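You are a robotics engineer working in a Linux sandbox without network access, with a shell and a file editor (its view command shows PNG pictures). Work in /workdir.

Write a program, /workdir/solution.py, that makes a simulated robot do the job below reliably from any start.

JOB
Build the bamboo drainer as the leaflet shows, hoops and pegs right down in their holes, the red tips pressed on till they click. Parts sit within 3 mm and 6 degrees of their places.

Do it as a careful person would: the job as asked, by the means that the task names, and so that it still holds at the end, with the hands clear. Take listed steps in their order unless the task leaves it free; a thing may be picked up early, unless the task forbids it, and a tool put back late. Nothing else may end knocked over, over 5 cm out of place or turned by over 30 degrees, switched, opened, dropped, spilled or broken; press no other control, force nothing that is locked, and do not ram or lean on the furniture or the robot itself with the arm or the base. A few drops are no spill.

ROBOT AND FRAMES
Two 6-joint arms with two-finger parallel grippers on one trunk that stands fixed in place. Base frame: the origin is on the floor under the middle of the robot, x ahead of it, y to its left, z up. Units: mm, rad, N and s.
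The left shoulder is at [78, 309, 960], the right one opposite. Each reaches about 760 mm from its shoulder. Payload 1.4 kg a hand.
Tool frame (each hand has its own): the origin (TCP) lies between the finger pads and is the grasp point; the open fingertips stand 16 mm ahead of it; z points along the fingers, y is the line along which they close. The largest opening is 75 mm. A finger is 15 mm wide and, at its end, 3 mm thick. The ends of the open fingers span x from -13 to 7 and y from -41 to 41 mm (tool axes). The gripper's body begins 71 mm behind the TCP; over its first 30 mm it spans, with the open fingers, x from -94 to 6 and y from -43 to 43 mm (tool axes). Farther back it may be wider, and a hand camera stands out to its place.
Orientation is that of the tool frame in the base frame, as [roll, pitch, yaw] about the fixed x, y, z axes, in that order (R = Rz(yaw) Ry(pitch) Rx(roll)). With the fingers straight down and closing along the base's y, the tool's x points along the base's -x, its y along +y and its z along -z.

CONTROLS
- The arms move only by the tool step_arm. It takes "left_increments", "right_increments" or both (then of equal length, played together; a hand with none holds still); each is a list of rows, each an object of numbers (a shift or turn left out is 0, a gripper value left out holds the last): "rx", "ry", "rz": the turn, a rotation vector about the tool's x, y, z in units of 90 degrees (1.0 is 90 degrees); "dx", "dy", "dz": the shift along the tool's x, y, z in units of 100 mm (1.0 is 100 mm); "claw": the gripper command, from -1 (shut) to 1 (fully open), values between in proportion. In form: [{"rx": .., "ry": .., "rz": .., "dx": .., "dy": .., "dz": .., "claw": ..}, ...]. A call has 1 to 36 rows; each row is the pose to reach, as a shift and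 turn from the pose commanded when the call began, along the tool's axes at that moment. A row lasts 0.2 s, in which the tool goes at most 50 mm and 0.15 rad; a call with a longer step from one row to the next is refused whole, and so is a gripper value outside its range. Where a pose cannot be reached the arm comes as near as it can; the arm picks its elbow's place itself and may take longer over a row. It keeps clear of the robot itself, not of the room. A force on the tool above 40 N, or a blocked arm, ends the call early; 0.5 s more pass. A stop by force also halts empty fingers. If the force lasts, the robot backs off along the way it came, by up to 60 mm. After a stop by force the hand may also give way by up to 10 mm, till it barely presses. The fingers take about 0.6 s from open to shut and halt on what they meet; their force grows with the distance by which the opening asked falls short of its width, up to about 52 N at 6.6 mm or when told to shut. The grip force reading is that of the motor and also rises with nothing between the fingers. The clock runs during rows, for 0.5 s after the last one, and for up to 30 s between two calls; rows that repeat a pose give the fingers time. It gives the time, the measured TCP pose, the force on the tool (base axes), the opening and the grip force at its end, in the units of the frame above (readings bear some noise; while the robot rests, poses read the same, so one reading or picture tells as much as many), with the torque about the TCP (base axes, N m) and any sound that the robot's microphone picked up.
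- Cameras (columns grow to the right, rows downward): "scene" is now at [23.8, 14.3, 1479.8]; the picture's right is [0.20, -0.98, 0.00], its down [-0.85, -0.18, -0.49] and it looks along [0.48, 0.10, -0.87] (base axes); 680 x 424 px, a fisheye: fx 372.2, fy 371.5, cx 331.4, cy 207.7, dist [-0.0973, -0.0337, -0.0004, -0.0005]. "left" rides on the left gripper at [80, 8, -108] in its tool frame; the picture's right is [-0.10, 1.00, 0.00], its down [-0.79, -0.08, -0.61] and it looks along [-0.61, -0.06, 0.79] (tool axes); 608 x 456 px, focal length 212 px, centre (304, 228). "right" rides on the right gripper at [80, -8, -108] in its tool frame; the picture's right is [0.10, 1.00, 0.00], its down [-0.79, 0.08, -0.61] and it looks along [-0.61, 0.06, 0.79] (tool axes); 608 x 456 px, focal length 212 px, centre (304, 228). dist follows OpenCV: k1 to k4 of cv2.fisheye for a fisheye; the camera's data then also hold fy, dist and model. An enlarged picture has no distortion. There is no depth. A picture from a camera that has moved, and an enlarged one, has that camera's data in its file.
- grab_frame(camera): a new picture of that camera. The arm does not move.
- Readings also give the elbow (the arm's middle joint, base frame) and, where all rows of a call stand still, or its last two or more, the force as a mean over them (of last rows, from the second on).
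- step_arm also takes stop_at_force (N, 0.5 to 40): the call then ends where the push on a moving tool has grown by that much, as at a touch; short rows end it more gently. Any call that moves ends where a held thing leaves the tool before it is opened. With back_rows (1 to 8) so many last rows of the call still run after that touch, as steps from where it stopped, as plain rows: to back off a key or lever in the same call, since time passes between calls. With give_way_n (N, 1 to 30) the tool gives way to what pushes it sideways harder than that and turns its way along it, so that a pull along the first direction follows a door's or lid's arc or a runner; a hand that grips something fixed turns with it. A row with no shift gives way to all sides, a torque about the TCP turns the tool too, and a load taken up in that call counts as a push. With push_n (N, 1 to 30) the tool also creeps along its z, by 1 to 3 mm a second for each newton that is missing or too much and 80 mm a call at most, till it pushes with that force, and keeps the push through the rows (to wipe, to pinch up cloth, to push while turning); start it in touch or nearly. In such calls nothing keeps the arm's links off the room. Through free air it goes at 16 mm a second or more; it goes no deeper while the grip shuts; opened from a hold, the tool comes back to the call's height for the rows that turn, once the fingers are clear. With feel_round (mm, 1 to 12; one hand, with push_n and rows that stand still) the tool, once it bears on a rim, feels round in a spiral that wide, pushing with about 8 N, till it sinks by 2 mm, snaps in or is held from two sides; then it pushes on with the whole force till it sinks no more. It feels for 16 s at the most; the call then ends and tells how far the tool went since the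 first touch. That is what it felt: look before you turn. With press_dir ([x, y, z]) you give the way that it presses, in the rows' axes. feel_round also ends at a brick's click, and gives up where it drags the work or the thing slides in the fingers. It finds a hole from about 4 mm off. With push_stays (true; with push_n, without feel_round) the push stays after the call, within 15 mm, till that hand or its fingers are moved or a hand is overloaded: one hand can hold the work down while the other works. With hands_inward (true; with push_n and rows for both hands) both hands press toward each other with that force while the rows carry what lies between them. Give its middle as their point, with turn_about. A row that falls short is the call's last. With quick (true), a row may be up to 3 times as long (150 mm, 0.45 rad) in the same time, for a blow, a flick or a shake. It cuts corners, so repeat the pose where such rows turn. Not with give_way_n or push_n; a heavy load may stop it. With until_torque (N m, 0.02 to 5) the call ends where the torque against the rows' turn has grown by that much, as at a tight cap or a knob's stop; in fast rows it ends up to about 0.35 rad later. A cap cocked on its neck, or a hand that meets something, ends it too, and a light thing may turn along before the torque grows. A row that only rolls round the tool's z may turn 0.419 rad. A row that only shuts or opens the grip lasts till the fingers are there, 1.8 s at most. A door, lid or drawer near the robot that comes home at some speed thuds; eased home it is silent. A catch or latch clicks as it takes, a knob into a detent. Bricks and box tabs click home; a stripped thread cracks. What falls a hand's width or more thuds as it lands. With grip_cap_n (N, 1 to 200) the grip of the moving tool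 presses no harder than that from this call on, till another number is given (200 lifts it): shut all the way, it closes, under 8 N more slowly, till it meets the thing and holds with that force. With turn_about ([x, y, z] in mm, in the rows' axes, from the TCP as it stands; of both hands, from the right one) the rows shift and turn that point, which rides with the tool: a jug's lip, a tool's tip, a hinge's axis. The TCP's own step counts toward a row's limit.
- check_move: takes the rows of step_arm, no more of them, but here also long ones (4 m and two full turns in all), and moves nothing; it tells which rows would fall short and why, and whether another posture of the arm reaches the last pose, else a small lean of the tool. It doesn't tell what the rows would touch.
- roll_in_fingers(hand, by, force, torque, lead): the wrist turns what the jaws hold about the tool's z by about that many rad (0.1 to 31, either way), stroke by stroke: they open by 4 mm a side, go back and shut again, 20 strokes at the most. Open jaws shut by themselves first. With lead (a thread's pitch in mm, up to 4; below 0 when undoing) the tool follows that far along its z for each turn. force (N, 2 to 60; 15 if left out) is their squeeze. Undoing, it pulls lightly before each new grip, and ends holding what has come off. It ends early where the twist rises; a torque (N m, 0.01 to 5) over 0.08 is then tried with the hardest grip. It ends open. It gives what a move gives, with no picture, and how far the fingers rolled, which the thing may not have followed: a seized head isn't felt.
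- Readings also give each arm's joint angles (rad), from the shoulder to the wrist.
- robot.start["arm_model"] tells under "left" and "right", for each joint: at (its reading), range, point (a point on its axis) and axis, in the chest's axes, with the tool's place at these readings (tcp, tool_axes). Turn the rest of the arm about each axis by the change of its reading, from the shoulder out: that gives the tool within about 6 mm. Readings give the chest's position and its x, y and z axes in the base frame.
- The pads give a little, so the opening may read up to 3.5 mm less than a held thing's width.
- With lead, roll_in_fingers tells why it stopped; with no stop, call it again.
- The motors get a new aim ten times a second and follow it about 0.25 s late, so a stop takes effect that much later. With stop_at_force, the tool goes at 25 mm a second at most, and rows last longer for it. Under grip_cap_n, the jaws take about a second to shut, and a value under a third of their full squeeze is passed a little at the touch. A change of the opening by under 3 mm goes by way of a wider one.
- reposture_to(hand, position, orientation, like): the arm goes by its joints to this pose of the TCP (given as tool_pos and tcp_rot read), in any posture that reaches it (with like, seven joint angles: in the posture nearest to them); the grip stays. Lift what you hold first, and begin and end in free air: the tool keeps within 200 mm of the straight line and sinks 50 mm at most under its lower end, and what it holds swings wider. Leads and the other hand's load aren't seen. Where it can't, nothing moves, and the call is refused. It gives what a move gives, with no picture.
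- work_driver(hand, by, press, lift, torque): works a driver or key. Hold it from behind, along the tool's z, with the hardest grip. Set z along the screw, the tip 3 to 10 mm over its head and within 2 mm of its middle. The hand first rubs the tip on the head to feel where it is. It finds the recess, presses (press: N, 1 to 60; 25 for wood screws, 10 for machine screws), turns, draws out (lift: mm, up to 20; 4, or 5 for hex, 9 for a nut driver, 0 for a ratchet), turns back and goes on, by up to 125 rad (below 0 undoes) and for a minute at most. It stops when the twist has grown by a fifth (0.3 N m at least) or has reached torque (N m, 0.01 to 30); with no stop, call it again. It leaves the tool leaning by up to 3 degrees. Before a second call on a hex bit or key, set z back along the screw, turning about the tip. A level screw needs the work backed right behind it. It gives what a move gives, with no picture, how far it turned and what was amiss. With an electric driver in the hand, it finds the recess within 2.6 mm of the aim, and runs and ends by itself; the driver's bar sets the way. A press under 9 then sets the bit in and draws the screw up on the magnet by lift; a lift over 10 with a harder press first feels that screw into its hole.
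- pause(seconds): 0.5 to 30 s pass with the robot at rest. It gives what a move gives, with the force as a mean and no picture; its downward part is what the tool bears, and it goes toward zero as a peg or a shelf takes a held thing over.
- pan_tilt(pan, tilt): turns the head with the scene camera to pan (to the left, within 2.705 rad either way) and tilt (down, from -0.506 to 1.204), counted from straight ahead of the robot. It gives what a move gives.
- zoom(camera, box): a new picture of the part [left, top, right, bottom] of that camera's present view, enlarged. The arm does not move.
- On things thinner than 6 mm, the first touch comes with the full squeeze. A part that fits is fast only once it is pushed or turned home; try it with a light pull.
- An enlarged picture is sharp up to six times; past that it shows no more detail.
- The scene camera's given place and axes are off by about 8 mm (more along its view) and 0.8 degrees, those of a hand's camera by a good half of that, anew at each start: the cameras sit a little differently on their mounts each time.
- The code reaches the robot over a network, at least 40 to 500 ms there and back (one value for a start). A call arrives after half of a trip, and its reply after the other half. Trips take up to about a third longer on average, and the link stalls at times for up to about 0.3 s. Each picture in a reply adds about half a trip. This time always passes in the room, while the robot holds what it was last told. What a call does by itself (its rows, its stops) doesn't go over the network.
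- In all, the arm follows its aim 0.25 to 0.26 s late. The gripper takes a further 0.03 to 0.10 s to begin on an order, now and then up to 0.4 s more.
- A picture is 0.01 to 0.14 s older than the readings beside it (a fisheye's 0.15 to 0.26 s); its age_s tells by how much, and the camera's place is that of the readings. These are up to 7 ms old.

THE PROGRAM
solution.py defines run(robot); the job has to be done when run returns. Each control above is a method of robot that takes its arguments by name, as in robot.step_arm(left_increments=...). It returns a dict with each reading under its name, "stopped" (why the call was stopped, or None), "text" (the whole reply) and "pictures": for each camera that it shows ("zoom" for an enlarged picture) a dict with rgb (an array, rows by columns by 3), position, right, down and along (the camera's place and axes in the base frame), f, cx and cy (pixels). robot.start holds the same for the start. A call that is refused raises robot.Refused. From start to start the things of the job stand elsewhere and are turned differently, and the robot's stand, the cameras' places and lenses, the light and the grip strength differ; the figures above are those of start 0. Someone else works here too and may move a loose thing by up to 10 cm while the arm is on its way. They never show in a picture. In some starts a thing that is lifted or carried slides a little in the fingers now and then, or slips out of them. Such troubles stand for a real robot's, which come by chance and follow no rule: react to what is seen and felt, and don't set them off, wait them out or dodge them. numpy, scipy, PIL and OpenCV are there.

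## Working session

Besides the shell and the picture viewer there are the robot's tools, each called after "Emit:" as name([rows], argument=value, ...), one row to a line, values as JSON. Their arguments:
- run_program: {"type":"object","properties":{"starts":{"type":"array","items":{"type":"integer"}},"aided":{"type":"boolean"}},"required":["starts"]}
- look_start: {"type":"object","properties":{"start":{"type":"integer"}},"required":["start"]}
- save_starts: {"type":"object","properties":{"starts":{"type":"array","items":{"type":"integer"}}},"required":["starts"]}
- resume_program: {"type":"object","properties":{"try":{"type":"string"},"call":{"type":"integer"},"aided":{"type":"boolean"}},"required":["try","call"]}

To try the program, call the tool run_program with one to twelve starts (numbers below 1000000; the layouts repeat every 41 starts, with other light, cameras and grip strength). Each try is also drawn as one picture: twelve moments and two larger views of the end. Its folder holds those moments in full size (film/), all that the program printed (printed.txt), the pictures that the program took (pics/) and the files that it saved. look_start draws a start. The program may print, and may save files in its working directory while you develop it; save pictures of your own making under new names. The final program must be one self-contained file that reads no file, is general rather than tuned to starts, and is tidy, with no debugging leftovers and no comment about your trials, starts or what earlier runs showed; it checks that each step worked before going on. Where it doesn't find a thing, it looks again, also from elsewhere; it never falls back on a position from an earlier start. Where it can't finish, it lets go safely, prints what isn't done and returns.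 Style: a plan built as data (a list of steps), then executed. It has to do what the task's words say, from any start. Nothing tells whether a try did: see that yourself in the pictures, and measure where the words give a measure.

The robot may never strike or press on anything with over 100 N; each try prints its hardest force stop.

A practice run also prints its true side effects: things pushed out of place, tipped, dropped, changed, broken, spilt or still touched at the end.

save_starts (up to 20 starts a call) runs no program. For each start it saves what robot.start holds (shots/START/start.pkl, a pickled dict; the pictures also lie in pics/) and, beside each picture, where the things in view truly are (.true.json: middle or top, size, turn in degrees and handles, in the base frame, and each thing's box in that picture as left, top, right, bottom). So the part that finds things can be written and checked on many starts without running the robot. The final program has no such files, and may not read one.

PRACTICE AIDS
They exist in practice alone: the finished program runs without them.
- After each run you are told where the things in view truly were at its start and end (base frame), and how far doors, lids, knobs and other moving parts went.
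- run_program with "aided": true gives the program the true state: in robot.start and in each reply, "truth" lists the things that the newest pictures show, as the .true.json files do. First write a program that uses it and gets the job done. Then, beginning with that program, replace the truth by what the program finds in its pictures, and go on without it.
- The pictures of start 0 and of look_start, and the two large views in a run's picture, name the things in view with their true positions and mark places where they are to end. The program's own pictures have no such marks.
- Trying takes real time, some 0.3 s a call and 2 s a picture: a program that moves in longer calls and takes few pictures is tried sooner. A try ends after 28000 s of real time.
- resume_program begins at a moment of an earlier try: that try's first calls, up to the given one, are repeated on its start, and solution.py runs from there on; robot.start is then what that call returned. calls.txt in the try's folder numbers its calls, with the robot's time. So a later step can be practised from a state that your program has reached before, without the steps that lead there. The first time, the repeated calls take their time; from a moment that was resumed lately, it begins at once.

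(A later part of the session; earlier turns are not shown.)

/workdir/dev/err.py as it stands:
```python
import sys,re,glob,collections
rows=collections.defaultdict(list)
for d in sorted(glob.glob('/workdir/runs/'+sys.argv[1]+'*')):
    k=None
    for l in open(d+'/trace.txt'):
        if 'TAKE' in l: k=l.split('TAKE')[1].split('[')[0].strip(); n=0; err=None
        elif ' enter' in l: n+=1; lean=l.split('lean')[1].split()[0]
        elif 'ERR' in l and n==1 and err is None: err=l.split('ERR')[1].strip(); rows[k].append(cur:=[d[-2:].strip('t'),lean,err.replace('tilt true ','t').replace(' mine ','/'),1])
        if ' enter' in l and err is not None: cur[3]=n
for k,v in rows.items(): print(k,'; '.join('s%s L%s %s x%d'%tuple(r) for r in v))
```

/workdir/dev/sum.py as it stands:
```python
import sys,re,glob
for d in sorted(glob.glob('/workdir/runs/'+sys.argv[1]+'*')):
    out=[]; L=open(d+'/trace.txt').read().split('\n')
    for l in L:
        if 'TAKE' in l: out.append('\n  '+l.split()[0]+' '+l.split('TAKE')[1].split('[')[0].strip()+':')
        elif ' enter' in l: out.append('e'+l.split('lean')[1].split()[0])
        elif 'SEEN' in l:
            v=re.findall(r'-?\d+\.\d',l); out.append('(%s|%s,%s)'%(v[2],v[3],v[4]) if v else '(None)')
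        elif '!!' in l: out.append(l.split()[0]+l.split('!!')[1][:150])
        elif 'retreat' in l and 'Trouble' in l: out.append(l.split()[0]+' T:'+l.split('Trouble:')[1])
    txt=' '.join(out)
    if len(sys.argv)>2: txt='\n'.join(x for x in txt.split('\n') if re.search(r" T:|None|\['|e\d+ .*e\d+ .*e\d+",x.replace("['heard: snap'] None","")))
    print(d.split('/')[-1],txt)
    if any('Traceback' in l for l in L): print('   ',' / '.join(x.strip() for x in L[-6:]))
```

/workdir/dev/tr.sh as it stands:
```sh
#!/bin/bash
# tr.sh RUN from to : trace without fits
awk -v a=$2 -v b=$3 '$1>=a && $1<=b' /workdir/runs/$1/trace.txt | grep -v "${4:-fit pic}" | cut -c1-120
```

Emit:
run_program(starts=[5,3,4,6,7,9], aided=true)

```text
start 5: the program ran to its end; ended at 1134 s after 778 calls; force stops 0; side effects: none; picture: runs/022_start5/film.png
truly, at the start (base frame, mm): drainer base middle [422.0, 27.0, 758.0], turned -23.0 degrees; tall plate hoop middle [358.0, 356.0, 801.0], turned -75.0 degrees; tall plate hoop middle [380.0, 271.0, 801.0], turned -75.0 degrees; low plate hoop middle [347.0, 399.0, 783.0], turned -75.0 degrees; low plate hoop middle [369.0, 314.0, 783.0], turned -75.0 degrees; cutlery cup middle [438.0, 421.0, 805.0], turned 111.0 degrees; cup divider middle [505.0, 326.0, 815.0], turned -75.0 degrees; long cup peg middle [484.0, -258.0, 810.0], turned -85.0 degrees; long cup peg middle [489.0, -328.0, 810.0], turned -85.0 degrees; short cup peg middle [419.0, -263.0, 790.0], turned -85.0 degrees; short cup peg middle [425.0, -333.0, 790.0], turned -85.0 degrees; peg tip middle [339.0, -239.0, 770.0], turned 110.0 degrees; peg tip middle [360.0, -338.0, 770.0], turned 95.0 degrees; peg tip middle [289.0, -266.0, 770.0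], turned 94.0 degrees; peg tip middle [308.0, -342.0, 770.0], turned 95.0 degrees; hoop packing middle [421.0, 350.0, 750.0], turned -75.0 degrees
truly, at the end (base frame, mm): drainer base middle [422.0, 27.0, 758.0], turned -23.0 degrees; tall plate hoop middle [322.0, 70.0, 805.0], turned 157.0 degrees; tall plate hoop middle [295.0, 82.0, 805.0], turned 157.0 degrees; low plate hoop middle [383.0, 44.0, 787.0], turned 157.0 degrees; low plate hoop middle [354.0, 57.0, 787.0], turned 157.0 degrees; cutlery cup middle [536.0, -21.0, 810.0], turned 109.0 degrees; cup divider middle [537.0, -22.0, 824.0], turned -114.0 degrees; long cup peg middle [447.0, 73.0, 814.0], turned -43.0 degrees; long cup peg middle [508.0, 47.0, 814.0], turned -54.0 degrees; short cup peg middle [469.0, -45.0, 794.0], turned 106.0 degrees; short cup peg middle [408.0, -19.0, 794.0], turned -24.0 degrees; peg tip middle [447.0, 73.0, 883.0], turned 79.0 degrees; peg tip middle [508.0, 47.0, 883.0], turned -158.0 degrees; peg tip middle [408.0, -19.0, 843.0], turned -159.0 degrees; peg tip middle [469.0, -45.0, 843.0], turned -18.0 degrees

start 3: the program ran to its end; ended at 1206 s after 790 calls; force stops 0; side effects: none; picture: runs/022_start3/film.png
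truly, at the start (base frame, mm): drainer base middle [485.0, -18.0, 758.0], turned -108.0 degrees; tall plate hoop middle [384.0, 311.0, 801.0], turned -86.0 degrees; tall plate hoop middle [391.0, 224.0, 801.0], turned -86.0 degrees; low plate hoop middle [380.0, 355.0, 783.0], turned -86.0 degrees; low plate hoop middle [387.0, 268.0, 783.0], turned -86.0 degrees; cutlery cup middle [547.0, 326.0, 805.0], turned -176.0 degrees; cup divider middle [524.0, 255.0, 815.0], turned -86.0 degrees; long cup peg middle [546.0, -300.0, 810.0], turned -90.0 degrees; long cup peg middle [547.0, -370.0, 810.0], turned -90.0 degrees; short cup peg middle [481.0, -301.0, 790.0], turned -90.0 degrees; short cup peg middle [482.0, -371.0, 790.0], turned -90.0 degrees; peg tip middle [416.0, -301.0, 770.0], turned 90.0 degrees; peg tip middle [417.0, -371.0, 770.0], turned 90.0 degrees; peg tip middle [364.0, -301.0, 770.0], turned 90.0 degrees; peg tip middle [382.0, -366.0, 770.0], turned 63.0 degrees; hoop packing middle [445.0, 294.0, 750.0], turned -86.0 degrees
truly, at the end (base frame, mm): drainer base middle [485.0, -18.0, 758.0], turned -108.0 degrees; tall plate hoop middle [527.0, 113.0, 805.0], turned -108.0 degrees; tall plate hoop middle [519.0, 84.0, 805.0], turned -108.0 degrees; low plate hoop middle [498.0, 22.0, 787.0], turned -108.0 degrees; low plate hoop middle [508.0, 52.0, 787.0], turned -108.0 degrees; cutlery cup middle [450.0, -137.0, 810.0], turned 104.0 degrees; cup divider middle [451.0, -138.0, 824.0], turned -109.0 degrees; long cup peg middle [534.0, -39.0, 814.0], turned -67.0 degrees; long cup peg middle [513.0, -103.0, 814.0], turned -57.0 degrees; short cup peg middle [438.0, -8.0, 794.0], turned -35.0 degrees; short cup peg middle [418.0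, -72.0, 794.0], turned -37.0 degrees; peg tip middle [534.0, -39.0, 883.0], turned 164.0 degrees; peg tip middle [513.0, -103.0, 883.0], turned 103.0 degrees; peg tip middle [418.0, -72.0, 843.0], turned 173.0 degrees; peg tip middle [438.0, -8.0, 844.0], turned 136.0 degrees
Step 8: the hand does not see the red tip where it was.

start 4: the program ran to its end; ended at 1343 s after 827 calls; force stops 0; side effects: drainer tip3 is still touched; picture: runs/022_start4/film.png
truly, at the start (base frame, mm): drainer base middle [486.0, 112.0, 758.0], turned -164.0 degrees; tall plate hoop middle [414.0, 424.0, 801.0], turned -91.0 degrees; tall plate hoop middle [413.0, 336.0, 801.0], turned -91.0 degrees; low plate hoop middle [415.0, 468.0, 783.0], turned -91.0 degrees; low plate hoop middle [414.0, 380.0, 783.0], turned -91.0 degrees; cutlery cup middle [549.0, 445.0, 805.0], turned -91.0 degrees; cup divider middle [509.0, 345.0, 815.0], turned 116.0 degrees; long cup peg middle [571.0, -179.0, 810.0], turned -97.0 degrees; long cup peg middle [562.0, -248.0, 810.0], turned -97.0 degrees; short cup peg middle [506.0, -171.0, 790.0], turned -97.0 degrees; short cup peg middle [498.0, -241.0, 790.0], turned -97.0 degrees; peg tip middle [442.0, -164.0, 770.0], turned 83.0 degrees; peg tip middle [457.0, -259.0, 770.0], turned 1.0 degrees; peg tip middle [404.0, -146.0, 770.0], turned -36.0 degrees; peg tip middle [382.0, -227.0, 770.0], turned 83.0 degrees; hoop packing middle [474.0, 401.0, 750.0], turned -91.0 degrees
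truly, at the end (base frame, mm): drainer base middle [486.0, 112.0, 758.0], turned -164.0 degrees; tall plate hoop middle [621.0, 152.0, 805.0], turned -164.0 degrees; tall plate hoop middle [587.0, 142.0, 805.0], turned -164.0 degrees; low plate hoop middle [558.0, 133.0, 787.0], turned -164.0 degrees; low plate hoop middle [526.0, 124.0, 787.0], turned -164.0 degrees; cutlery cup middle [367.0, 76.0, 810.0], turned -155.0 degrees; cup divider middle [368.0, 75.0, 824.0], turned 16.0 degrees; long cup peg middle [431.0, 42.0, 814.0], turned -44.0 degrees; long cup peg middle [496.0, 61.0, 814.0], turned -64.0 degrees; short cup peg middle [468.0, 157.0, 794.0], turned -67.0 degrees; short cup peg middle [403.0, 139.0, 794.0], turned -17.0 degrees; peg tip middle [403.0, 138.0, 843.0], turned 86.0 degrees; peg tip middle [468.0, 157.0, 843.0], turned -3.0 degrees; peg tip middle [496.0, 61.0, 883.0], turned -81.0 degrees; peg tip middle [239.0, -478.0, 1128.0], turned -40.0 degrees
Step 8: the hand does not see the red tip where it was.
Step 8: the red tip is not seen in its place.
Step 8: the hand does not see the short peg where it was.
Step 8: the hand does not see the short peg where it was.
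<run_path>.Trouble: gave up

start 6: the program ran to its end; ended at 1169 s after 725 calls; force stops 0; side effects: none; picture: runs/022_start6/film.png
truly, at the start (base frame, mm): drainer base middle [453.0, 76.0, 758.0], turned -124.0 degrees; tall plate hoop middle [413.0, 413.0, 801.0], turned -87.0 degrees; tall plate hoop middle [419.0, 325.0, 801.0], turned -87.0 degrees; low plate hoop middle [411.0, 457.0, 783.0], turned -87.0 degrees; low plate hoop middle [416.0, 369.0, 783.0], turned -87.0 degrees; cutlery cup middle [560.0, 460.0, 805.0], turned -96.0 degrees; cup divider middle [580.0, 349.0, 815.0], turned 153.0 degrees; long cup peg middle [572.0, -222.0, 810.0], turned -100.0 degrees; long cup peg middle [559.0, -291.0, 810.0], turned -100.0 degrees; short cup peg middle [508.0, -210.0, 790.0], turned -100.0 degrees; short cup peg middle [495.0, -279.0, 790.0], turned -100.0 degrees; peg tip middle [471.0, -181.0, 770.0], turned -19.0 degrees; peg tip middle [431.0, -268.0, 770.0], turned 80.0 degrees; peg tip middle [408.0, -185.0, 770.0], turned 107.0 degrees; peg tip middle [380.0, -259.0, 770.0], turned 80.0 degrees; peg packing middle [482.0, -241.0, 750.0], turned -100.0 degrees
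truly, at the end (base frame, mm): drainer base middle [453.0, 76.0, 758.0], turned -124.0 degrees; tall plate hoop middle [531.0, 193.0, 805.0], turned -124.0 degrees; tall plate hoop middle [513.0, 165.0, 805.0], turned -124.0 degrees; low plate hoop middle [494.0, 138.0, 787.0], turned -124.0 degrees; low plate hoop middle [476.0, 111.0, 787.0], turned -124.0 degrees; cutlery cup middle [384.0, -27.0, 810.0], turned -170.0 degrees; cup divider middle [384.0, -27.0, 824.0], turned 56.0 degrees; long cup peg middle [456.0, -12.0, 814.0], turned -73.0 degrees; long cup peg middle [493.0, 43.0, 814.0], turned -45.0 degrees; short cup peg middle [372.0, 44.0, 794.0], turned -73.0 degrees; short cup peg middle [410.0, 99.0, 794.0], turned 157.0 degrees; peg tip middle [493.0, 43.0, 883.0], turned -43.0 degrees; peg tip middle [410.0, 99.0, 843.0], turned 65.0 degrees; peg tip middle [456.0, -12.0, 883.0], turned 172.0 degrees; peg tip middle [372.0, 44.0, 843.0], turned 125.0 degrees
Step 4: the left arm was stopped: stopped in row 10 (left hand): the held thing left the tool; the commanded pose is now the measured one.

start 7: the program ran to its end; ended at 1182 s after 754 calls; force stops 0; side effects: none; picture: runs/022_start7/film.png
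truly, at the start (base frame, mm): drainer base middle [499.0, 1.0, 758.0], turned -93.0 degrees; tall plate hoop middle [387.0, 317.0, 801.0], turned -91.0 degrees; tall plate hoop middle [386.0, 229.0, 801.0], turned -91.0 degrees; low plate hoop middle [388.0, 361.0, 783.0], turned -91.0 degrees; low plate hoop middle [387.0, 273.0, 783.0], turned -91.0 degrees; cutlery cup middle [523.0, 338.0, 805.0], turned -91.0 degrees; cup divider middle [490.0, 257.0, 815.0], turned 34.0 degrees; long cup peg middle [502.0, -264.0, 810.0], turned -90.0 degrees; long cup peg middle [501.0, -334.0, 810.0], turned -90.0 degrees; short cup peg middle [437.0, -263.0, 790.0], turned -90.0 degrees; short cup peg middle [436.0, -333.0, 790.0], turned -90.0 degrees; peg tip middle [385.0, -247.0, 770.0], turned 115.0 degrees; peg tip middle [398.0, -333.0, 770.0], turned -4.0 degrees; peg tip middle [320.0, -262.0, 770.0], turned 90.0 degrees; peg tip middle [319.0, -332.0, 770.0], turned 90.0 degrees; peg packing middle [417.0, -298.0, 750.0], turned -90.0 degrees
truly, at the end (base frame, mm): drainer base middle [499.0, 1.0, 758.0], turned -93.0 degrees; tall plate hoop middle [506.0, 138.0, 805.0], turned -93.0 degrees; tall plate hoop middle [504.0, 104.0, 805.0], turned -93.0 degrees; low plate hoop middle [502.0, 42.0, 787.0], turned -93.0 degrees; low plate hoop middle [503.0, 74.0, 787.0], turned -93.0 degrees; cutlery cup middle [496.0, -124.0, 810.0], turned -114.0 degrees; cup divider middle [496.0, -124.0, 824.0], turned -3.0 degrees; long cup peg middle [548.0, -73.0, 814.0], turned -33.0 degrees; long cup peg middle [551.0, -7.0, 814.0], turned -42.0 degrees; short cup peg middle [451.0, -2.0, 794.0], turned -35.0 degrees; short cup peg middle [448.0, -69.0, 794.0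], turned -34.0 degrees; peg tip middle [548.0, -73.0, 883.0], turned -178.0 degrees; peg tip middle [551.0, -7.0, 883.0], turned -14.0 degrees; peg tip middle [448.0, -69.0, 843.0], turned -153.0 degrees; peg tip middle [451.0, -2.0, 843.0], turned -153.0 degrees
Step 8: the hand does not see the red tip where it was.

start 9: the program ran to its end; ended at 996 s after 703 calls; force stops 0; side effects: none; picture: runs/022_start9/film.png
truly, at the start (base frame, mm): drainer base middle [430.0, -61.0, 758.0], turned -7.0 degrees; tall plate hoop middle [375.0, 230.0, 801.0], turned -105.0 degrees; tall plate hoop middle [353.0, 145.0, 801.0], turned -105.0 degrees; low plate hoop middle [386.0, 272.0, 783.0], turned -105.0 degrees; low plate hoop middle [364.0, 187.0, 783.0], turned -105.0 degrees; cutlery cup middle [520.0, 213.0, 805.0], turned -60.0 degrees; cup divider middle [467.0, 112.0, 815.0], turned -156.0 degrees; long cup peg middle [486.0, -287.0, 810.0], turned -83.0 degrees; long cup peg middle [494.0, -356.0, 810.0], turned -83.0 degrees; short cup peg middle [422.0, -295.0, 790.0], turned -83.0 degrees; short cup peg middle [430.0, -364.0, 790.0], turned -83.0 degrees; peg tip middle [385.0, -297.0, 770.0], turned -180.0 degrees; peg tip middle [365.0, -372.0, 770.0], turned 97.0 degrees; peg tip middle [305.0, -309.0, 770.0], turned 97.0 degrees; peg tip middle [314.0, -378.0, 770.0], turned 97.0 degrees; hoop packing middle [428.0, 193.0, 750.0], turned -105.0 degrees
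truly, at the end (base frame, mm): drainer base middle [430.0, -61.0, 758.0], turned -7.0 degrees; tall plate hoop middle [324.0, -48.0, 805.0], turned 173.0 degrees; tall plate hoop middle [293.0, -44.0, 805.0], turned 173.0 degrees; low plate hoop middle [388.0, -56.0, 787.0], turned 173.0 degrees; low plate hoop middle [356.0, -52.0, 787.0], turned 173.0 degrees; cutlery cup middle [553.0, -76.0, 810.0], turned -117.0 degrees; cup divider middle [554.0, -77.0, 824.0], turned 173.0 degrees; long cup peg middle [508.0, -19.0, 814.0], turned -47.0 degrees; long cup peg middle [441.0, -11.0, 814.0], turned -45.0 degrees; short cup peg middle [495.0, -118.0, 794.0], turned 102.0 degrees; short cup peg middle [428.0, -110.0, 794.0], turned -46.0 degrees; peg tip middle [508.0, -19.0, 883.0], turned -85.0 degrees; peg tip middle [495.0, -118.0, 843.0], turned 82.0 degrees; peg tip middle [428.0, -110.0, 843.0], turned 31.0 degrees; peg tip middle [441.0, -11.0, 883.0], turned 92.0 degrees; peg packing middle [407.0, -332.0, 750.0], turned -83.0 degrees
Step 8: the hand does not see the red tip where it was.
```

```bash
cd /workdir; python3 dev/sum.py 022 x | cut -c1-260;  python3 dev/err.py 022 | sed 's/ t[0-9]*\/[0-9]*//g' | grep -E "^red|^cup|^div"
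```

```text
022_start3   279 cup: e33 e35 e35 (-0.1|-0.0,-0.1) (-0.1|-0.0,0.0) 
  495 short peg: e1 e1 e1 (-0.2|1.4,1.0) (-1.7|0.2,-0.4) 
  704 red tip: 710 T: the hand does not see the red tip where it was 
022_start4   128 tall hoop: e24 e25 e24 e25 (-1.3|-0.5,1.8) (-0.7|-0.2,-0.1) 
  204 low hoop: e17 e18 e18 e18 (-0.1|-0.2,2.5) (0.3|-0.7,2.5) 
  491 short peg: e49 e49 e49 (-1.7|-0.0,-1.2) (-0.9|-0.4,0.4) 
  608 red tip: 614 T: the hand does not see the red tip where it was 
  705 red tip: e26 e26 e27 769 ['heard: snap'] None (None) 776 T: the red tip is not seen in its place 
  784 red tip: e25 808 T: the hand does not see the short peg where it was e25 826 T: the hand does not see the short peg where it was
    ~~~~~~~~~^^^^^^^^^^^^^^^^^^^ / File "solution.py", line 1551, in carry_out / raise Trouble('gave up') / <run_path>.Trouble: gave up /  / 
022_start5   168 low hoop: e11 e11 e11 (0.2|0.3,0.6) (-0.1|0.1,0.1) 
022_start6   249 cup: 258 ['stopped in row 10 (left hand): the held thing left the tool; the commanded pose is now the measured one'] stopped in row 10 (left hand): the held t 
  493 short peg: e1 e0 e1 (-1.4|0.9,0.9) (-1.5|0.7,0.6) 
022_start7   525 red tip: 531 T: the hand does not see the red tip where it was 
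  629 red tip: e6 e6 e6 e6 709 ['heard: snap'] None (-1.6|0.3,-0.1) 
022_start9   613 red tip: 619 T: the hand does not see the red tip where it was 
cup s3 L33 [1.8 -1.4 -0.5] x3; s4 L10 [1.4 -0.4 -1.9] x1; s5 L35 [2.1 0.0 -0.3] x1; s6 L25 [1.8 -1.5 -1.3] x1; s7 L40 [0.8 -1.2 0.2] x1; s9 L41 [2.1 0.0 -0.2] x1
divider s3 L38 [0.5 0.3 -0.6] x1; s4 L15 [1.4 -1.0 -0.5] x1; s5 L39 [0.9 0.9 0.0] x1; s6 L30 [0.3 -0.3 -0.2] x1; s7 L45 [-0.2 1.2 0.7] x1; s9 L49 [0.1 1.8 -0.5] x1
red tip s3 L30 [-1.0 2.8 -1.4] x2; s3 L20 [0.1 1.8 -0.5] x1; s3 L5 [-0.6 0.2 -0.8] x1; s3 L11 [-0.9 0.6 -1.6] x1; s4 L34 [0.4 1.3 -0.8] x1; s4 L29 [2.2 -0.3 -2.0] x1; s4 L26 [2.6 0.0 -2.1] x3; s4 L25 [0.9 -1.1 -0.5] x2; s5 L36 [1.0 2.8 -1.4] x1; s5 L29 [1.0 1.6 -0.5] x1; s5 L5 [0.8 0.6 -1.4] x1; s5 L5 [-0.4 -0.1 -2.5] x1; s6 L30 [2.0 -0.5 -2.0] x1; s6 L26 [2.8 -0.3 -1.0] x1; s6 L20 [1.7 -0.6 -1.5] x1; s6 L5 [1.2 -0.6 -2.1] x1; s7 L28 [-0.6 0.1 -0.6] x1; s7 L24 [-1.8 -1.1 -0.7] x2; s7 L6 [0.1 -0.4 -1.3] x4; s7 L0 [-0.1 1.5 0.0] x1; s9 L24 [0.9 2.7 -1.6] x1; s9 L5 [1.0 1.1 -0.8] x1; s9 L6 [0.2 1.8 -1.5] x1; s9 L0 [0.9 0.1 -0.5] x1
```

```bash
cd /workdir; dev/tr.sh 022_start4 765 809 XXX | cut -c1-110 | grep -v "bear\|settle"; dev/tr.sh 022_start6 249 266 XXX | cut -c1-150; dev/tr.sh 022_start3 704 716 XXX | cut -c1-120
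```

```text
769   !! ['heard: snap'] None
774   opening 35.5 grip 0.1
776    fit pic 206 solids 5 sup 0.41 n 20 moved [0.8 -1.3 -1.3][-0.0 0.0 0.0]
776    fit pic 206 solids 3 sup 0.19 n 106 moved [0.1 -0.0 -1.9][0.8 1.1 0.0]
776  SEEN red tip None
776  retreat <run_path>.Trouble: the red tip is not seen in its place
784 TAKE red tip [384 -223 756] lean 25
786    fit pic 213 solids 3 sup 0.96 n 50 moved [-2.2 0.4 -1.1][-0.1 0.3 0.0]
788    fit pic 214 solids 3 sup 0.97 n 81 moved [0.0 -0.1 -1.7][0.1 0.1 -0.0]
790    fit pic 215 solids 3 sup 0.96 n 105 moved [-0.6 0.7 -0.4][-0.1 0.1 -0.0]
794   opening 16.5 grip 51.7
797    fit pic 216 solids 3 sup 0.96 n 62 moved [0.0 0.6 -0.1][0.6 0.3 -0.0]
797    fit pic 216 solids 3 sup 0.96 n 62 moved [0.0 0.6 -0.1][0.6 0.3 -0.1]
797 FIT (71.65, -47.85, 69.0)
799    fit pic 217 solids 3 sup 0.92 n 24 moved [0.0 0.0 -0.1][-0.0 0.0 -0.0]
799    fit pic 217 solids 3 sup 0.93 n 24 moved [0.4 0.6 -0.5][-0.1 0.5 -0.1]
799    fit pic 217 solids 97 sup 0.68 n 611 moved [1.1 3.7 -0.3][0.2 -0.5 -0.0]
799   look  ERR [1.1 -1.2 -0.5] tilt true 1 mine 1
801    fit pic 218 solids 3 sup 0.94 n 31 moved [-0.1 -0.1 0.1][-0.1 0.0 -0.0]
801    fit pic 218 solids 3 sup 0.95 n 31 moved [-0.4 -0.6 0.4][-0.3 -0.1 0.1]
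801    fit pic 218 solids 97 sup 0.63 n 512 moved [-0.9 -0.8 0.6][-0.2 0.0 -0.1]
801   look  ERR [1.0 -1.1 -1.1] tilt true 0 mine 0
803    fit pic 219 solids 3 sup 0.97 n 28 moved [-0.0 -0.0 -0.0][0.1 -0.0 0.0]
803    fit pic 219 solids 3 sup 0.98 n 28 moved [-0.1 -0.2 0.1][0.4 -0.2 -0.0]
803    fit pic 219 solids 97 sup 0.60 n 515 moved [-0.9 -1.2 0.8][-0.1 0.1 0.1]
803   look  ERR [1.0 -0.8 -1.4] tilt true 1 mine 1
803  enter lean 25 [1.0 1.3 19.0][-0.2 -0.2 -0.2]
808    fit pic 220 solids 3 sup 0.89 n 55 moved [-0.1 -0.1 0.1][0.0 -0.1 0.0]
808    fit pic 220 solids 3 sup 0.89 n 55 moved [-0.2 -0.3 0.2][0.1 -0.1 0.0]
808    fit pic 220 solids 5 sup 0.37 n 60 moved [-2.7 -0.5 -2.2][-0.3 -0.6 -0.0]
808  retreat <run_path>.Trouble: the hand does not see the short peg where it was
809   go [1.3 0.8 104.4][2.2 -2.0 -0.1] F [0 0 1]
249 TAKE cup [560 458 763] lean 25
251    fit pic 86 solids 2 sup 0.94 n 220 moved [3.3 -0.8 0.9][0.2 -0.5 -0.0]
253    fit pic 87 solids 2 sup 0.96 n 200 moved [-1.3 -0.1 -0.1][-0.0 0.3 -0.0]
253   settle True [2.0 -0.6 0.7][0.0 -0.8 -0.1]
255   settle True [0.8 0.2 -0.1][0.1 -0.1 0.1]
256   opening 57.3 grip 16.2
258   !! ['stopped in row 10 (left hand): the held thing left the tool; the commanded pose is now the measured one'] sto
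258  retreat 10 (left hand): the held thing left the tool; the commanded pose is now the measured one
259   opening 74.6 grip 0.1
704 TAKE red tip [359 -298 759] lean 5
706    fit pic 188 solids 3 sup 0.91 n 61 moved [-1.1 -1.8 1.4][-0.6 0.2 -0.0]
708    fit pic 189 solids 3 sup 0.94 n 72 moved [-0.1 -0.6 0.5][-0.1 0.0 -0.0]
710    fit pic 190 solids 3 sup 0.04 n 98 moved [-1.1 0.1 0.9][0.0 -0.0 -0.0]
710  retreat <run_path>.Trouble: the hand does not see the red tip where it was
715 TAKE red tip [376 -362 759] lean 5
```

```bash
cd /workdir && wc -l dev/*.py && cat dev/build.sh && cat dev/job.py
```

```text
   194 dev/arm.py
    40 dev/bundle.py
    17 dev/bundle2.py
    21 dev/bundle3.py
    72 dev/cal1.py
    14 dev/cal2.py
    21 dev/cal3.py
    30 dev/cal4.py
    67 dev/calib.py
   135 dev/core.py
    71 dev/dbg.py
    23 dev/dry.py
     2 dev/ed.py
    10 dev/err.py
    40 dev/exp_cal.py
    47 dev/exp_close.py
    30 dev/exp_grip.py
     9 dev/exp_micro.py
    23 dev/exp_rep.py
    12 dev/exp_survey.py
    27 dev/fake.py
    30 dev/feas.py
     9 dev/fing.py
    22 dev/geo1.py
    64 dev/geo2.py
    32 dev/geo3.py
    20 dev/geo4.py
    18 dev/geo5.py
    11 dev/geo6.py
    18 dev/geo7.py
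    20 dev/gripgrid.py
    22 dev/hand.py
     9 dev/head.py
    59 dev/job.py
    22 dev/kin0.py
     5 dev/lib.py
     8 dev/logs.py
     6 dev/micro.py
    12 dev/micro2.py
    30 dev/mini.py
    19 dev/mont.py
    12 dev/ov.py
   100 dev/parts.py
   126 dev/planner.py
    32 dev/play.py
     9 dev/plot.py
    22 dev/rad.py
    30 dev/rec.py
   254 dev/skills.py
   187 dev/solids.py
    28 dev/stiff.py
    17 dev/stiff2.py
    14 dev/sum.py
   251 dev/survey.py
    14 dev/sv.py
     8 dev/t1.py
     4 dev/t2.py
    16 dev/t5.py
    12 dev/t6.py
     7 dev/tiles.py
    11 dev/v1.py
    16 dev/v2.py
    15 dev/v3.py
    14 dev/v4.py
   160 dev/vision.py
  2700 total
#!/bin/bash
cd /workdir; for f in $(cat dev/order.txt) "$@"; do cat dev/$f.py; done > solution.py; python3 -c "import runpy; runpy.run_path('solution.py')"


# ---------------------------------------------------------------- the job

TRIES = 3


def make_plan(base, arms):
    """The leaflet's steps in its order; within one, the place farthest from the arm comes first."""
    def far_first(step):
        root = arms[step.number > 5].model.root
        return step.number, -np.linalg.norm((carry(base, step.spot) - root)[:2])

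    return sorted(LEAFLET, key=far_first)


def choose(bench, arms, step):
    """A handler for a part of the step's kind, the site where that stands and the tool's pose to take it."""
    parts = [part for part in bench.parts if part.kind is step.kind and part.holder is not bench.base
             and (part.holder or part).pose is not None]
    if not parts or bench.base.pose is None:
        raise Trouble(f'the {step.kind.name if not parts else "base"} is nowhere to be seen')
    for arm in sorted(arms, key=lambda arm: abs(arm.model.root[1] - parts[0].T[1, 3])):
        sites = [bench.stand(arm, part) for part in parts]
        grasp = cheapest_grasp(step.kind, sites, bench.seat(arm, step))
        if grasp:
            return Handler(arm, bench, parts[grasp[0]]), sites[grasp[0]], grasp[1]
    raise Trouble(f'neither hand can bring the {step.kind.name} to its place')


def carry_out(bench, arms, step):
    handler = None
    for _ in range(TRIES):
        try:
            bench.review()
            if not (handler and handler.held):
                handler, site, tool = choose(bench, arms, step)
                handler.take(site, tool)
            handler.fit_in(step)
            handler.retreat()
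            return
        except Trouble as trouble:
            print(f'Step {step.number}: {trouble}.')
            if handler:
                handler.retreat()
    raise Trouble('gave up')


def work(robot):
    arms = [Arm(robot, side) for side in ('left', 'right')]
    for arm in arms:
        arm.travel(arm.rest, 930)
    bench = Bench(robot)
    bench.review()
    for arm in arms:
        calibrate(arm, bench.base.T, bench.table + 160)
        arm.travel(arm.rest, bench.table + 190)
    for step in make_plan(bench.base.T, arms):
        carry_out(bench, arms, step)
```

```bash
cd /workdir && cat dev/skills.py
```

```text
# ---------------------------------------------------------------- handling a part

HOVER, FIRST_DIP = 7.0, 7.0    # how far over its mouth a part is aimed, and how far it is first let down into it
LAST_STRETCH = 7.0             # only this near its seat is a part pushed hard
ASTRAY = 10.0                  # so far beside or under its seat a part has missed it
ASIDES = (0, 0, 1.5, -1.5, 1.2j, -1.2j, 3.0, -3.0)    # along the line of sight and across it
LEAST_SUPPORT = 0.5
SEATED = 1.5                   # how high a part may stand and count as right down


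class Track:
    """The pose of some solids as the hand's camera makes it out, and the nudges that are still likely."""

    def __init__(self, solids, T, spread, pivot, swell=0.08):
        self.solids, self.T, self.spread, self.pivot, self.swell = solids, T, spread, pivot, swell

    def fit(self, view, others, drift, carrier=np.eye(4)):
        return align(view, Body(self.solids, carrier @ self.T), others, joined(self.spread, drift), self.pivot,
                     swell=self.swell)

    def accept(self, fit, carrier=np.eye(4)):
        self.T, self.spread = inv(carrier) @ fit.T, fit.spread


class Handler:
    """Takes one part with one arm and fits it."""

    def __init__(self, arm, bench, part):
        self.arm, self.bench, self.part, self.kind = arm, bench, part, part.kind
        self.held = None

    # -- looking

    def watch(self, thing, spot):
        """Begins to follow a thing with the hand's camera; spot, in its frame, is the point that matters."""
        self.thing, self.included, self.looked_from = thing, [thing] + thing.contents, self.arm.tool
        self.anchor, self.track = thing.T, Track(thing.whole(), thing.T, doubt((4, 4, 2), (0.5, 0.5, 1.5)), spot)

    def narrow_to(self, host):
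        """Goes on with just what the part goes into: the host, or else the base's ring and empty holes."""
        if host:
            spot = carry(inv(host.T) @ self.anchor, self.track.pivot)
            self.track = Track(host.kind.solids, self.as_seen(host.T), doubt((1.5, 1.5, 1.0), (0.7, 0.7, 0.1)), spot)
            self.thing, self.anchor = host, host.T
        else:
            feet = np.vstack([[0, 0, 0]] + [carry(part.pose, part.kind.feet) for part in self.thing.contents])
            self.track.solids = [RING] + [mouth for mouth in MOUTHS
                                          if np.linalg.norm((feet - mouth.middle)[:, :2], axis=1).min() > 5]
        self.included = [self.thing]

    def as_seen(self, T):
        """A pose of the bench, where the hand's camera has it."""
        return self.track.T @ inv(self.anchor) @ T

    def surroundings(self, but=()):
        return [body.at(self.as_seen(body.T)) for body in self.bench.bodies(but)] + [self.arm.body()]

    def carried(self):
        return [Body(self.kind.solids, self.arm.tool @ self.held.T)] if self.held else []

    def look(self, reach, needed=True):
        """Takes a picture of the held part and so far round the spot, and brings both up to date."""
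        points = [carry(self.track.T, around([self.track.pivot], reach))]
        view = self.arm.view(np.vstack(points + [body.balls()[:, :3] for body in self.carried()]), 10.0)
        if self.held:
            self.look_at_held(view)
        moved = np.linalg.norm(gap(self.looked_from, self.arm.tool) * [1, 1, 1, 200, 200, 200])
        drift = doubt(0.6 + min(0.02 * moved, 1.5), 0.1 + min(0.002 * moved, 0.3))
        fit = self.track.fit(view, self.surroundings(self.included) + self.carried(), drift)
        if fit.support >= LEAST_SUPPORT:
            self.track.accept(fit)
            self.looked_from = self.arm.tool
        elif needed or fit.count >= 60:
            raise Trouble(f'the hand does not see the {self.thing.kind.name} where it was')
        return view

    def look_at_held(self, view=None):
        """Brings the held part's pose up to date.  That it has slid is believed of a close picture only."""
        close = view or self.arm.view(self.carried()[0].balls()[:, :3], 14.0)
        tool, axes = self.arm.tool, np.kron(np.eye(2), self.held.T[:3, :3].T)
        fit, slid = (self.held.fit(close, self.surroundings(), axes @ drift, tool)
                     for drift in (doubt((0.2, 0.1, 0.2), (0.1, 0.2, 0.1)), doubt((4, 0.5, 4), (1.5, 6, 2))))
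        if slid.support > fit.support + 0.06 or fit.support < LEAST_SUPPORT:
            if view:
                return self.look_at_held()
            fit = slid
        if fit.support < LEAST_SUPPORT:
            raise Trouble(f'the hand does not see the {self.kind.name} between its fingers')
        self.held.accept(fit, tool)

    def seen_in_place(self, view, seat):
        """The part's pose on the bench, taking it that its lower end is in line with its seat; or None."""
        fit = align(view, Body(self.kind.solids, self.as_seen(seat)), self.surroundings([self.part]),
                    doubt((0.3, 0.3, 3.0), (1.5, 1.5, 2.0)), self.kind.travel / 2 * UP, swell=0.3)
        return self.anchor @ inv(self.track.T) @ fit.T if fit.support >= LEAST_SUPPORT else None

    # -- taking

    def grips_it(self):
        return -4.0 < self.arm.opening - self.kind.width < 2.0

    def take(self, site, tool):
        arm, kind, part = self.arm, self.kind, self.part
        whole, grip_point = part.holder or part, kind.in_fingers * UP
        way = site.empty_way(tool)
        arm.travel(arm.model.inverse(way[-1]), site.ceiling - 5, opening=opening_for(kind))
        self.watch(whole, carry(inv(whole.T) @ part.T, kind.height / 2 * UP))
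        reach = kind.height / 2 + (50 if part.holder else 15)
        self.look(reach, needed=False)
        rise = way[-1, 2, 3] - way[3, 2, 3]
        for height in (rise / 2, 0.0) if rise > 60 else (0.0,):
            way = site.empty_way(self.as_seen(tool))[:2:-1]
            arm.go(way[(way[:, 2, 3] > way[-1, 2, 3] + height - 1) & (way[:, 2, 3] < arm.tool[2, 3] + 6)])
            self.look(reach)
        arm.settle(backed(self.as_seen(tool)), grip_point, np.array([2.0, 2.0, 2.5, 0.03, 0.03, 0.03]))
        arm.go(site.empty_way(self.as_seen(tool))[2::-1], 10.0)
        arm.settle(self.as_seen(tool), grip_point, np.array([1.2, 1.2, 1.5, 0.02, 0.02, 0.02]))
        arm.set_opening(0.0, grip_cap_n=kind.squeeze)
        if not self.grips_it():
            raise Trouble(f'the fingers closed to {arm.opening:.0f} mm on the {kind.name}')
        held, meant = inv(arm.tool) @ self.as_seen(part.T), inv(tool) @ part.T
        pivot, axes = carry(inv(meant), grip_point), np.kron(np.eye(2), meant[:3, :3].T)
        self.held = Track(kind.solids, shifted(meant, (carry(held, pivot) - grip_point) * [1, 0, 1]),
                          axes @ doubt((1.5, 0.8, 1.5), (1.0, 1.5, 1.0)), pivot, swell=0.3)
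        way = site.loaded_way(self.as_seen(tool))
        self.bench.lift(part)
        arm.go(way[1:4], 6.0)
        arm.go(way[3:])
        self.look_at_held()

    # -- fitting

    def fit_in(self, step):
        arm, kind, base = self.arm, self.kind, self.bench.base
        site = self.bench.seat(arm, step)
        tool = cheapest_placing(site, inv(self.held.T))
        if tool is None:
            raise Trouble(f'the {kind.name} cannot be brought to its place as it is held')
        seat = tool @ self.held.T
        arm.travel(arm.model.inverse(site.loaded_way(tool)[-1]), site.ceiling - 5, self.load())
        self.watch(base, carry(inv(base.T), seat[:3, 3] + kind.travel * UP))
        self.look(90.0, needed=False)
        for height in kind.travel + np.array([45.0, 18.0]):
            way = site.loaded_way(self.goal(seat, 0.0))[::-1]
            rise, now = (way @ self.held.T)[:, 2, 3] - self.as_seen(seat)[2, 3], self.offset(seat)[2]
            if now > height + 12:
                arm.go(way[(rise > height - 6) & (rise < now + 6)])
                self.look(70.0)
        self.narrow_to(self.bench.host(step))
        arm.sounds = []
        for aside in ASIDES:
            if self.enter(seat, aside) and any(self.press(seat, least) and self.is_home(seat)
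                                               for least in sorted(set(kind.push))):
                return self.let_go(seat)
            rise = np.linspace(0, kind.travel + HOVER + 3 - self.offset(seat)[2], 6)[1:]
            arm.go(shifted(arm.tool, np.outer(rise, UP)), 6.0)
        raise Trouble(f'the {kind.name} does not go into its place')

    def load(self):
        return placed(self.kind.solids, self.held.T) if self.held else []

    def goal(self, seat, height):
        """The tool's pose at which the held part is so far over its seat."""
        return shifted(self.as_seen(seat), np.multiply.outer(height, UP)) @ inv(self.held.T)

    def offset(self, seat):
        """The nudge from the seat to the held part."""
        return gap(self.as_seen(seat), self.arm.tool @ self.held.T)

    def enter(self, seat, aside):
        """Aims the part's lower end at the mouth of its place, or so far aside, and tries whether it goes in."""
        arm, kind = self.arm, self.kind
        tolerance = np.array([0.8, 0.8, 2.0, 0.015, 0.015, 0.01 if len(kind.feet) > 1 else 0.04])
        for _ in range(4):
            arm.settle(self.goal(seat, kind.travel + HOVER), self.held.T[:3, 3], tolerance)
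            self.look(30.0, needed=False)
            if (np.abs(self.offset(seat) / tolerance)[[0, 1, 3, 4, 5]] < 2.5).all():
                break
        sight = (seat - arm.model.camera(arm.q))[:2, 3] @ [1, 1j]
        aside = aside * sight / abs(sight)
        seat = shifted(seat, [aside.real, aside.imag, 0.0])
        arm.settle(self.goal(seat, kind.travel + 3.0), self.held.T[:3, 3], tolerance, 4)
        self.free_lag = arm.aim - arm.q - arm.heading * FRICTION
        arm.wriggle(self.goal(seat, kind.travel - FIRST_DIP), self.held.T[:3, 3], 1.0)
        if self.clicked() or self.offset(seat)[2] < kind.travel - 2.5:
            return True
        self.ease_off(seat)
        return False

    def clicked(self):
        return self.kind is TIP and any('snap' in sound or 'click' in sound for sound in self.arm.sounds)

    def press(self, seat, least):
        """Lets the part down, pushing harder where it sticks, and eases off again; whether it got down."""
        arm, point, most = self.arm, self.held.T[:3, 3], self.kind.push[1]
        lag, force, left = arm.aim - arm.q, 0.0, self.offset(seat)[2]
        for _ in range(40):
            try:
                arm.bear(arm.reach(self.goal(seat, left - max(3.0, left / 3))), lag, point, force)
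            except Trouble:
                if not self.grips_it():
                    raise
                break
            before, left = left, self.offset(seat)[2]
            if self.clicked() or left < -ASTRAY or np.linalg.norm(self.offset(seat)[:2]) > ASTRAY:
                break
            lag = lag + 0.4 * (arm.reach(self.goal(seat, left)) - arm.q)
            if before - left < 1.0:
                if force >= (least if left < 1.0 else most if left < LAST_STRETCH else 3.0):
                    break
                force += 3.0
        self.ease_off(seat)
        return self.clicked() if self.kind is TIP else left < LAST_STRETCH

    def ease_off(self, seat):
        arm = self.arm
        lag = self.free_lag + arm.heading * FRICTION / 2
        arm.bear(arm.reach(self.goal(seat, self.offset(seat)[2])), lag, self.held.T[:3, 3], 0.0)

    def is_home(self, seat):
        self.arm.settle(self.goal(seat, self.offset(seat)[2] - 1.0), self.kind.in_fingers * UP,
                        np.array([1.0, 1.0, 3.0, 0.03, 0.03, 0.03]), 3)
        if self.kind is TIP:
            return True
        found = self.seen_in_place(self.look(30.0, needed=False), seat)
        return found is not None and found[2, 3] < seat[2, 3] + SEATED

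    def let_go(self, seat):
        arm, base = self.arm, self.bench.base
        arm.set_opening(opening_for(self.kind))
        self.held = None
        self.part.put(inv(base.T) @ seat, base)
        arm.go(backed(arm.tool, np.linspace(10.0, BACK_OFF, 3)), 10.0)
        self.track.pivot = carry(inv(self.anchor) @ seat, self.kind.height / 2 * UP)
        found = self.seen_in_place(self.look(self.kind.height / 2 + 15, needed=False), seat)
        if found is None:
            self.bench.lose(self.part)
            raise Trouble(f'the {self.kind.name} is not seen in its place')
        self.part.put(inv(base.T) @ found, base)

    def retreat(self):
        """Takes the hand up and out of the scene camera's way, with the part if it still has it."""
        arm = self.arm
        if self.held and not self.grips_it():
            self.held = None
            self.bench.lose(self.part)
        if not self.held and arm.opening < self.kind.width + FINGER_ROOM:
            arm.set_opening(opening_for(self.kind))
            arm.go(backed(arm.tool, [BACK_OFF]), 10.0)
        ceiling = self.bench.ceiling()
        arm.rise(ceiling, self.load())
        arm.travel(arm.rest, ceiling, self.load())
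```

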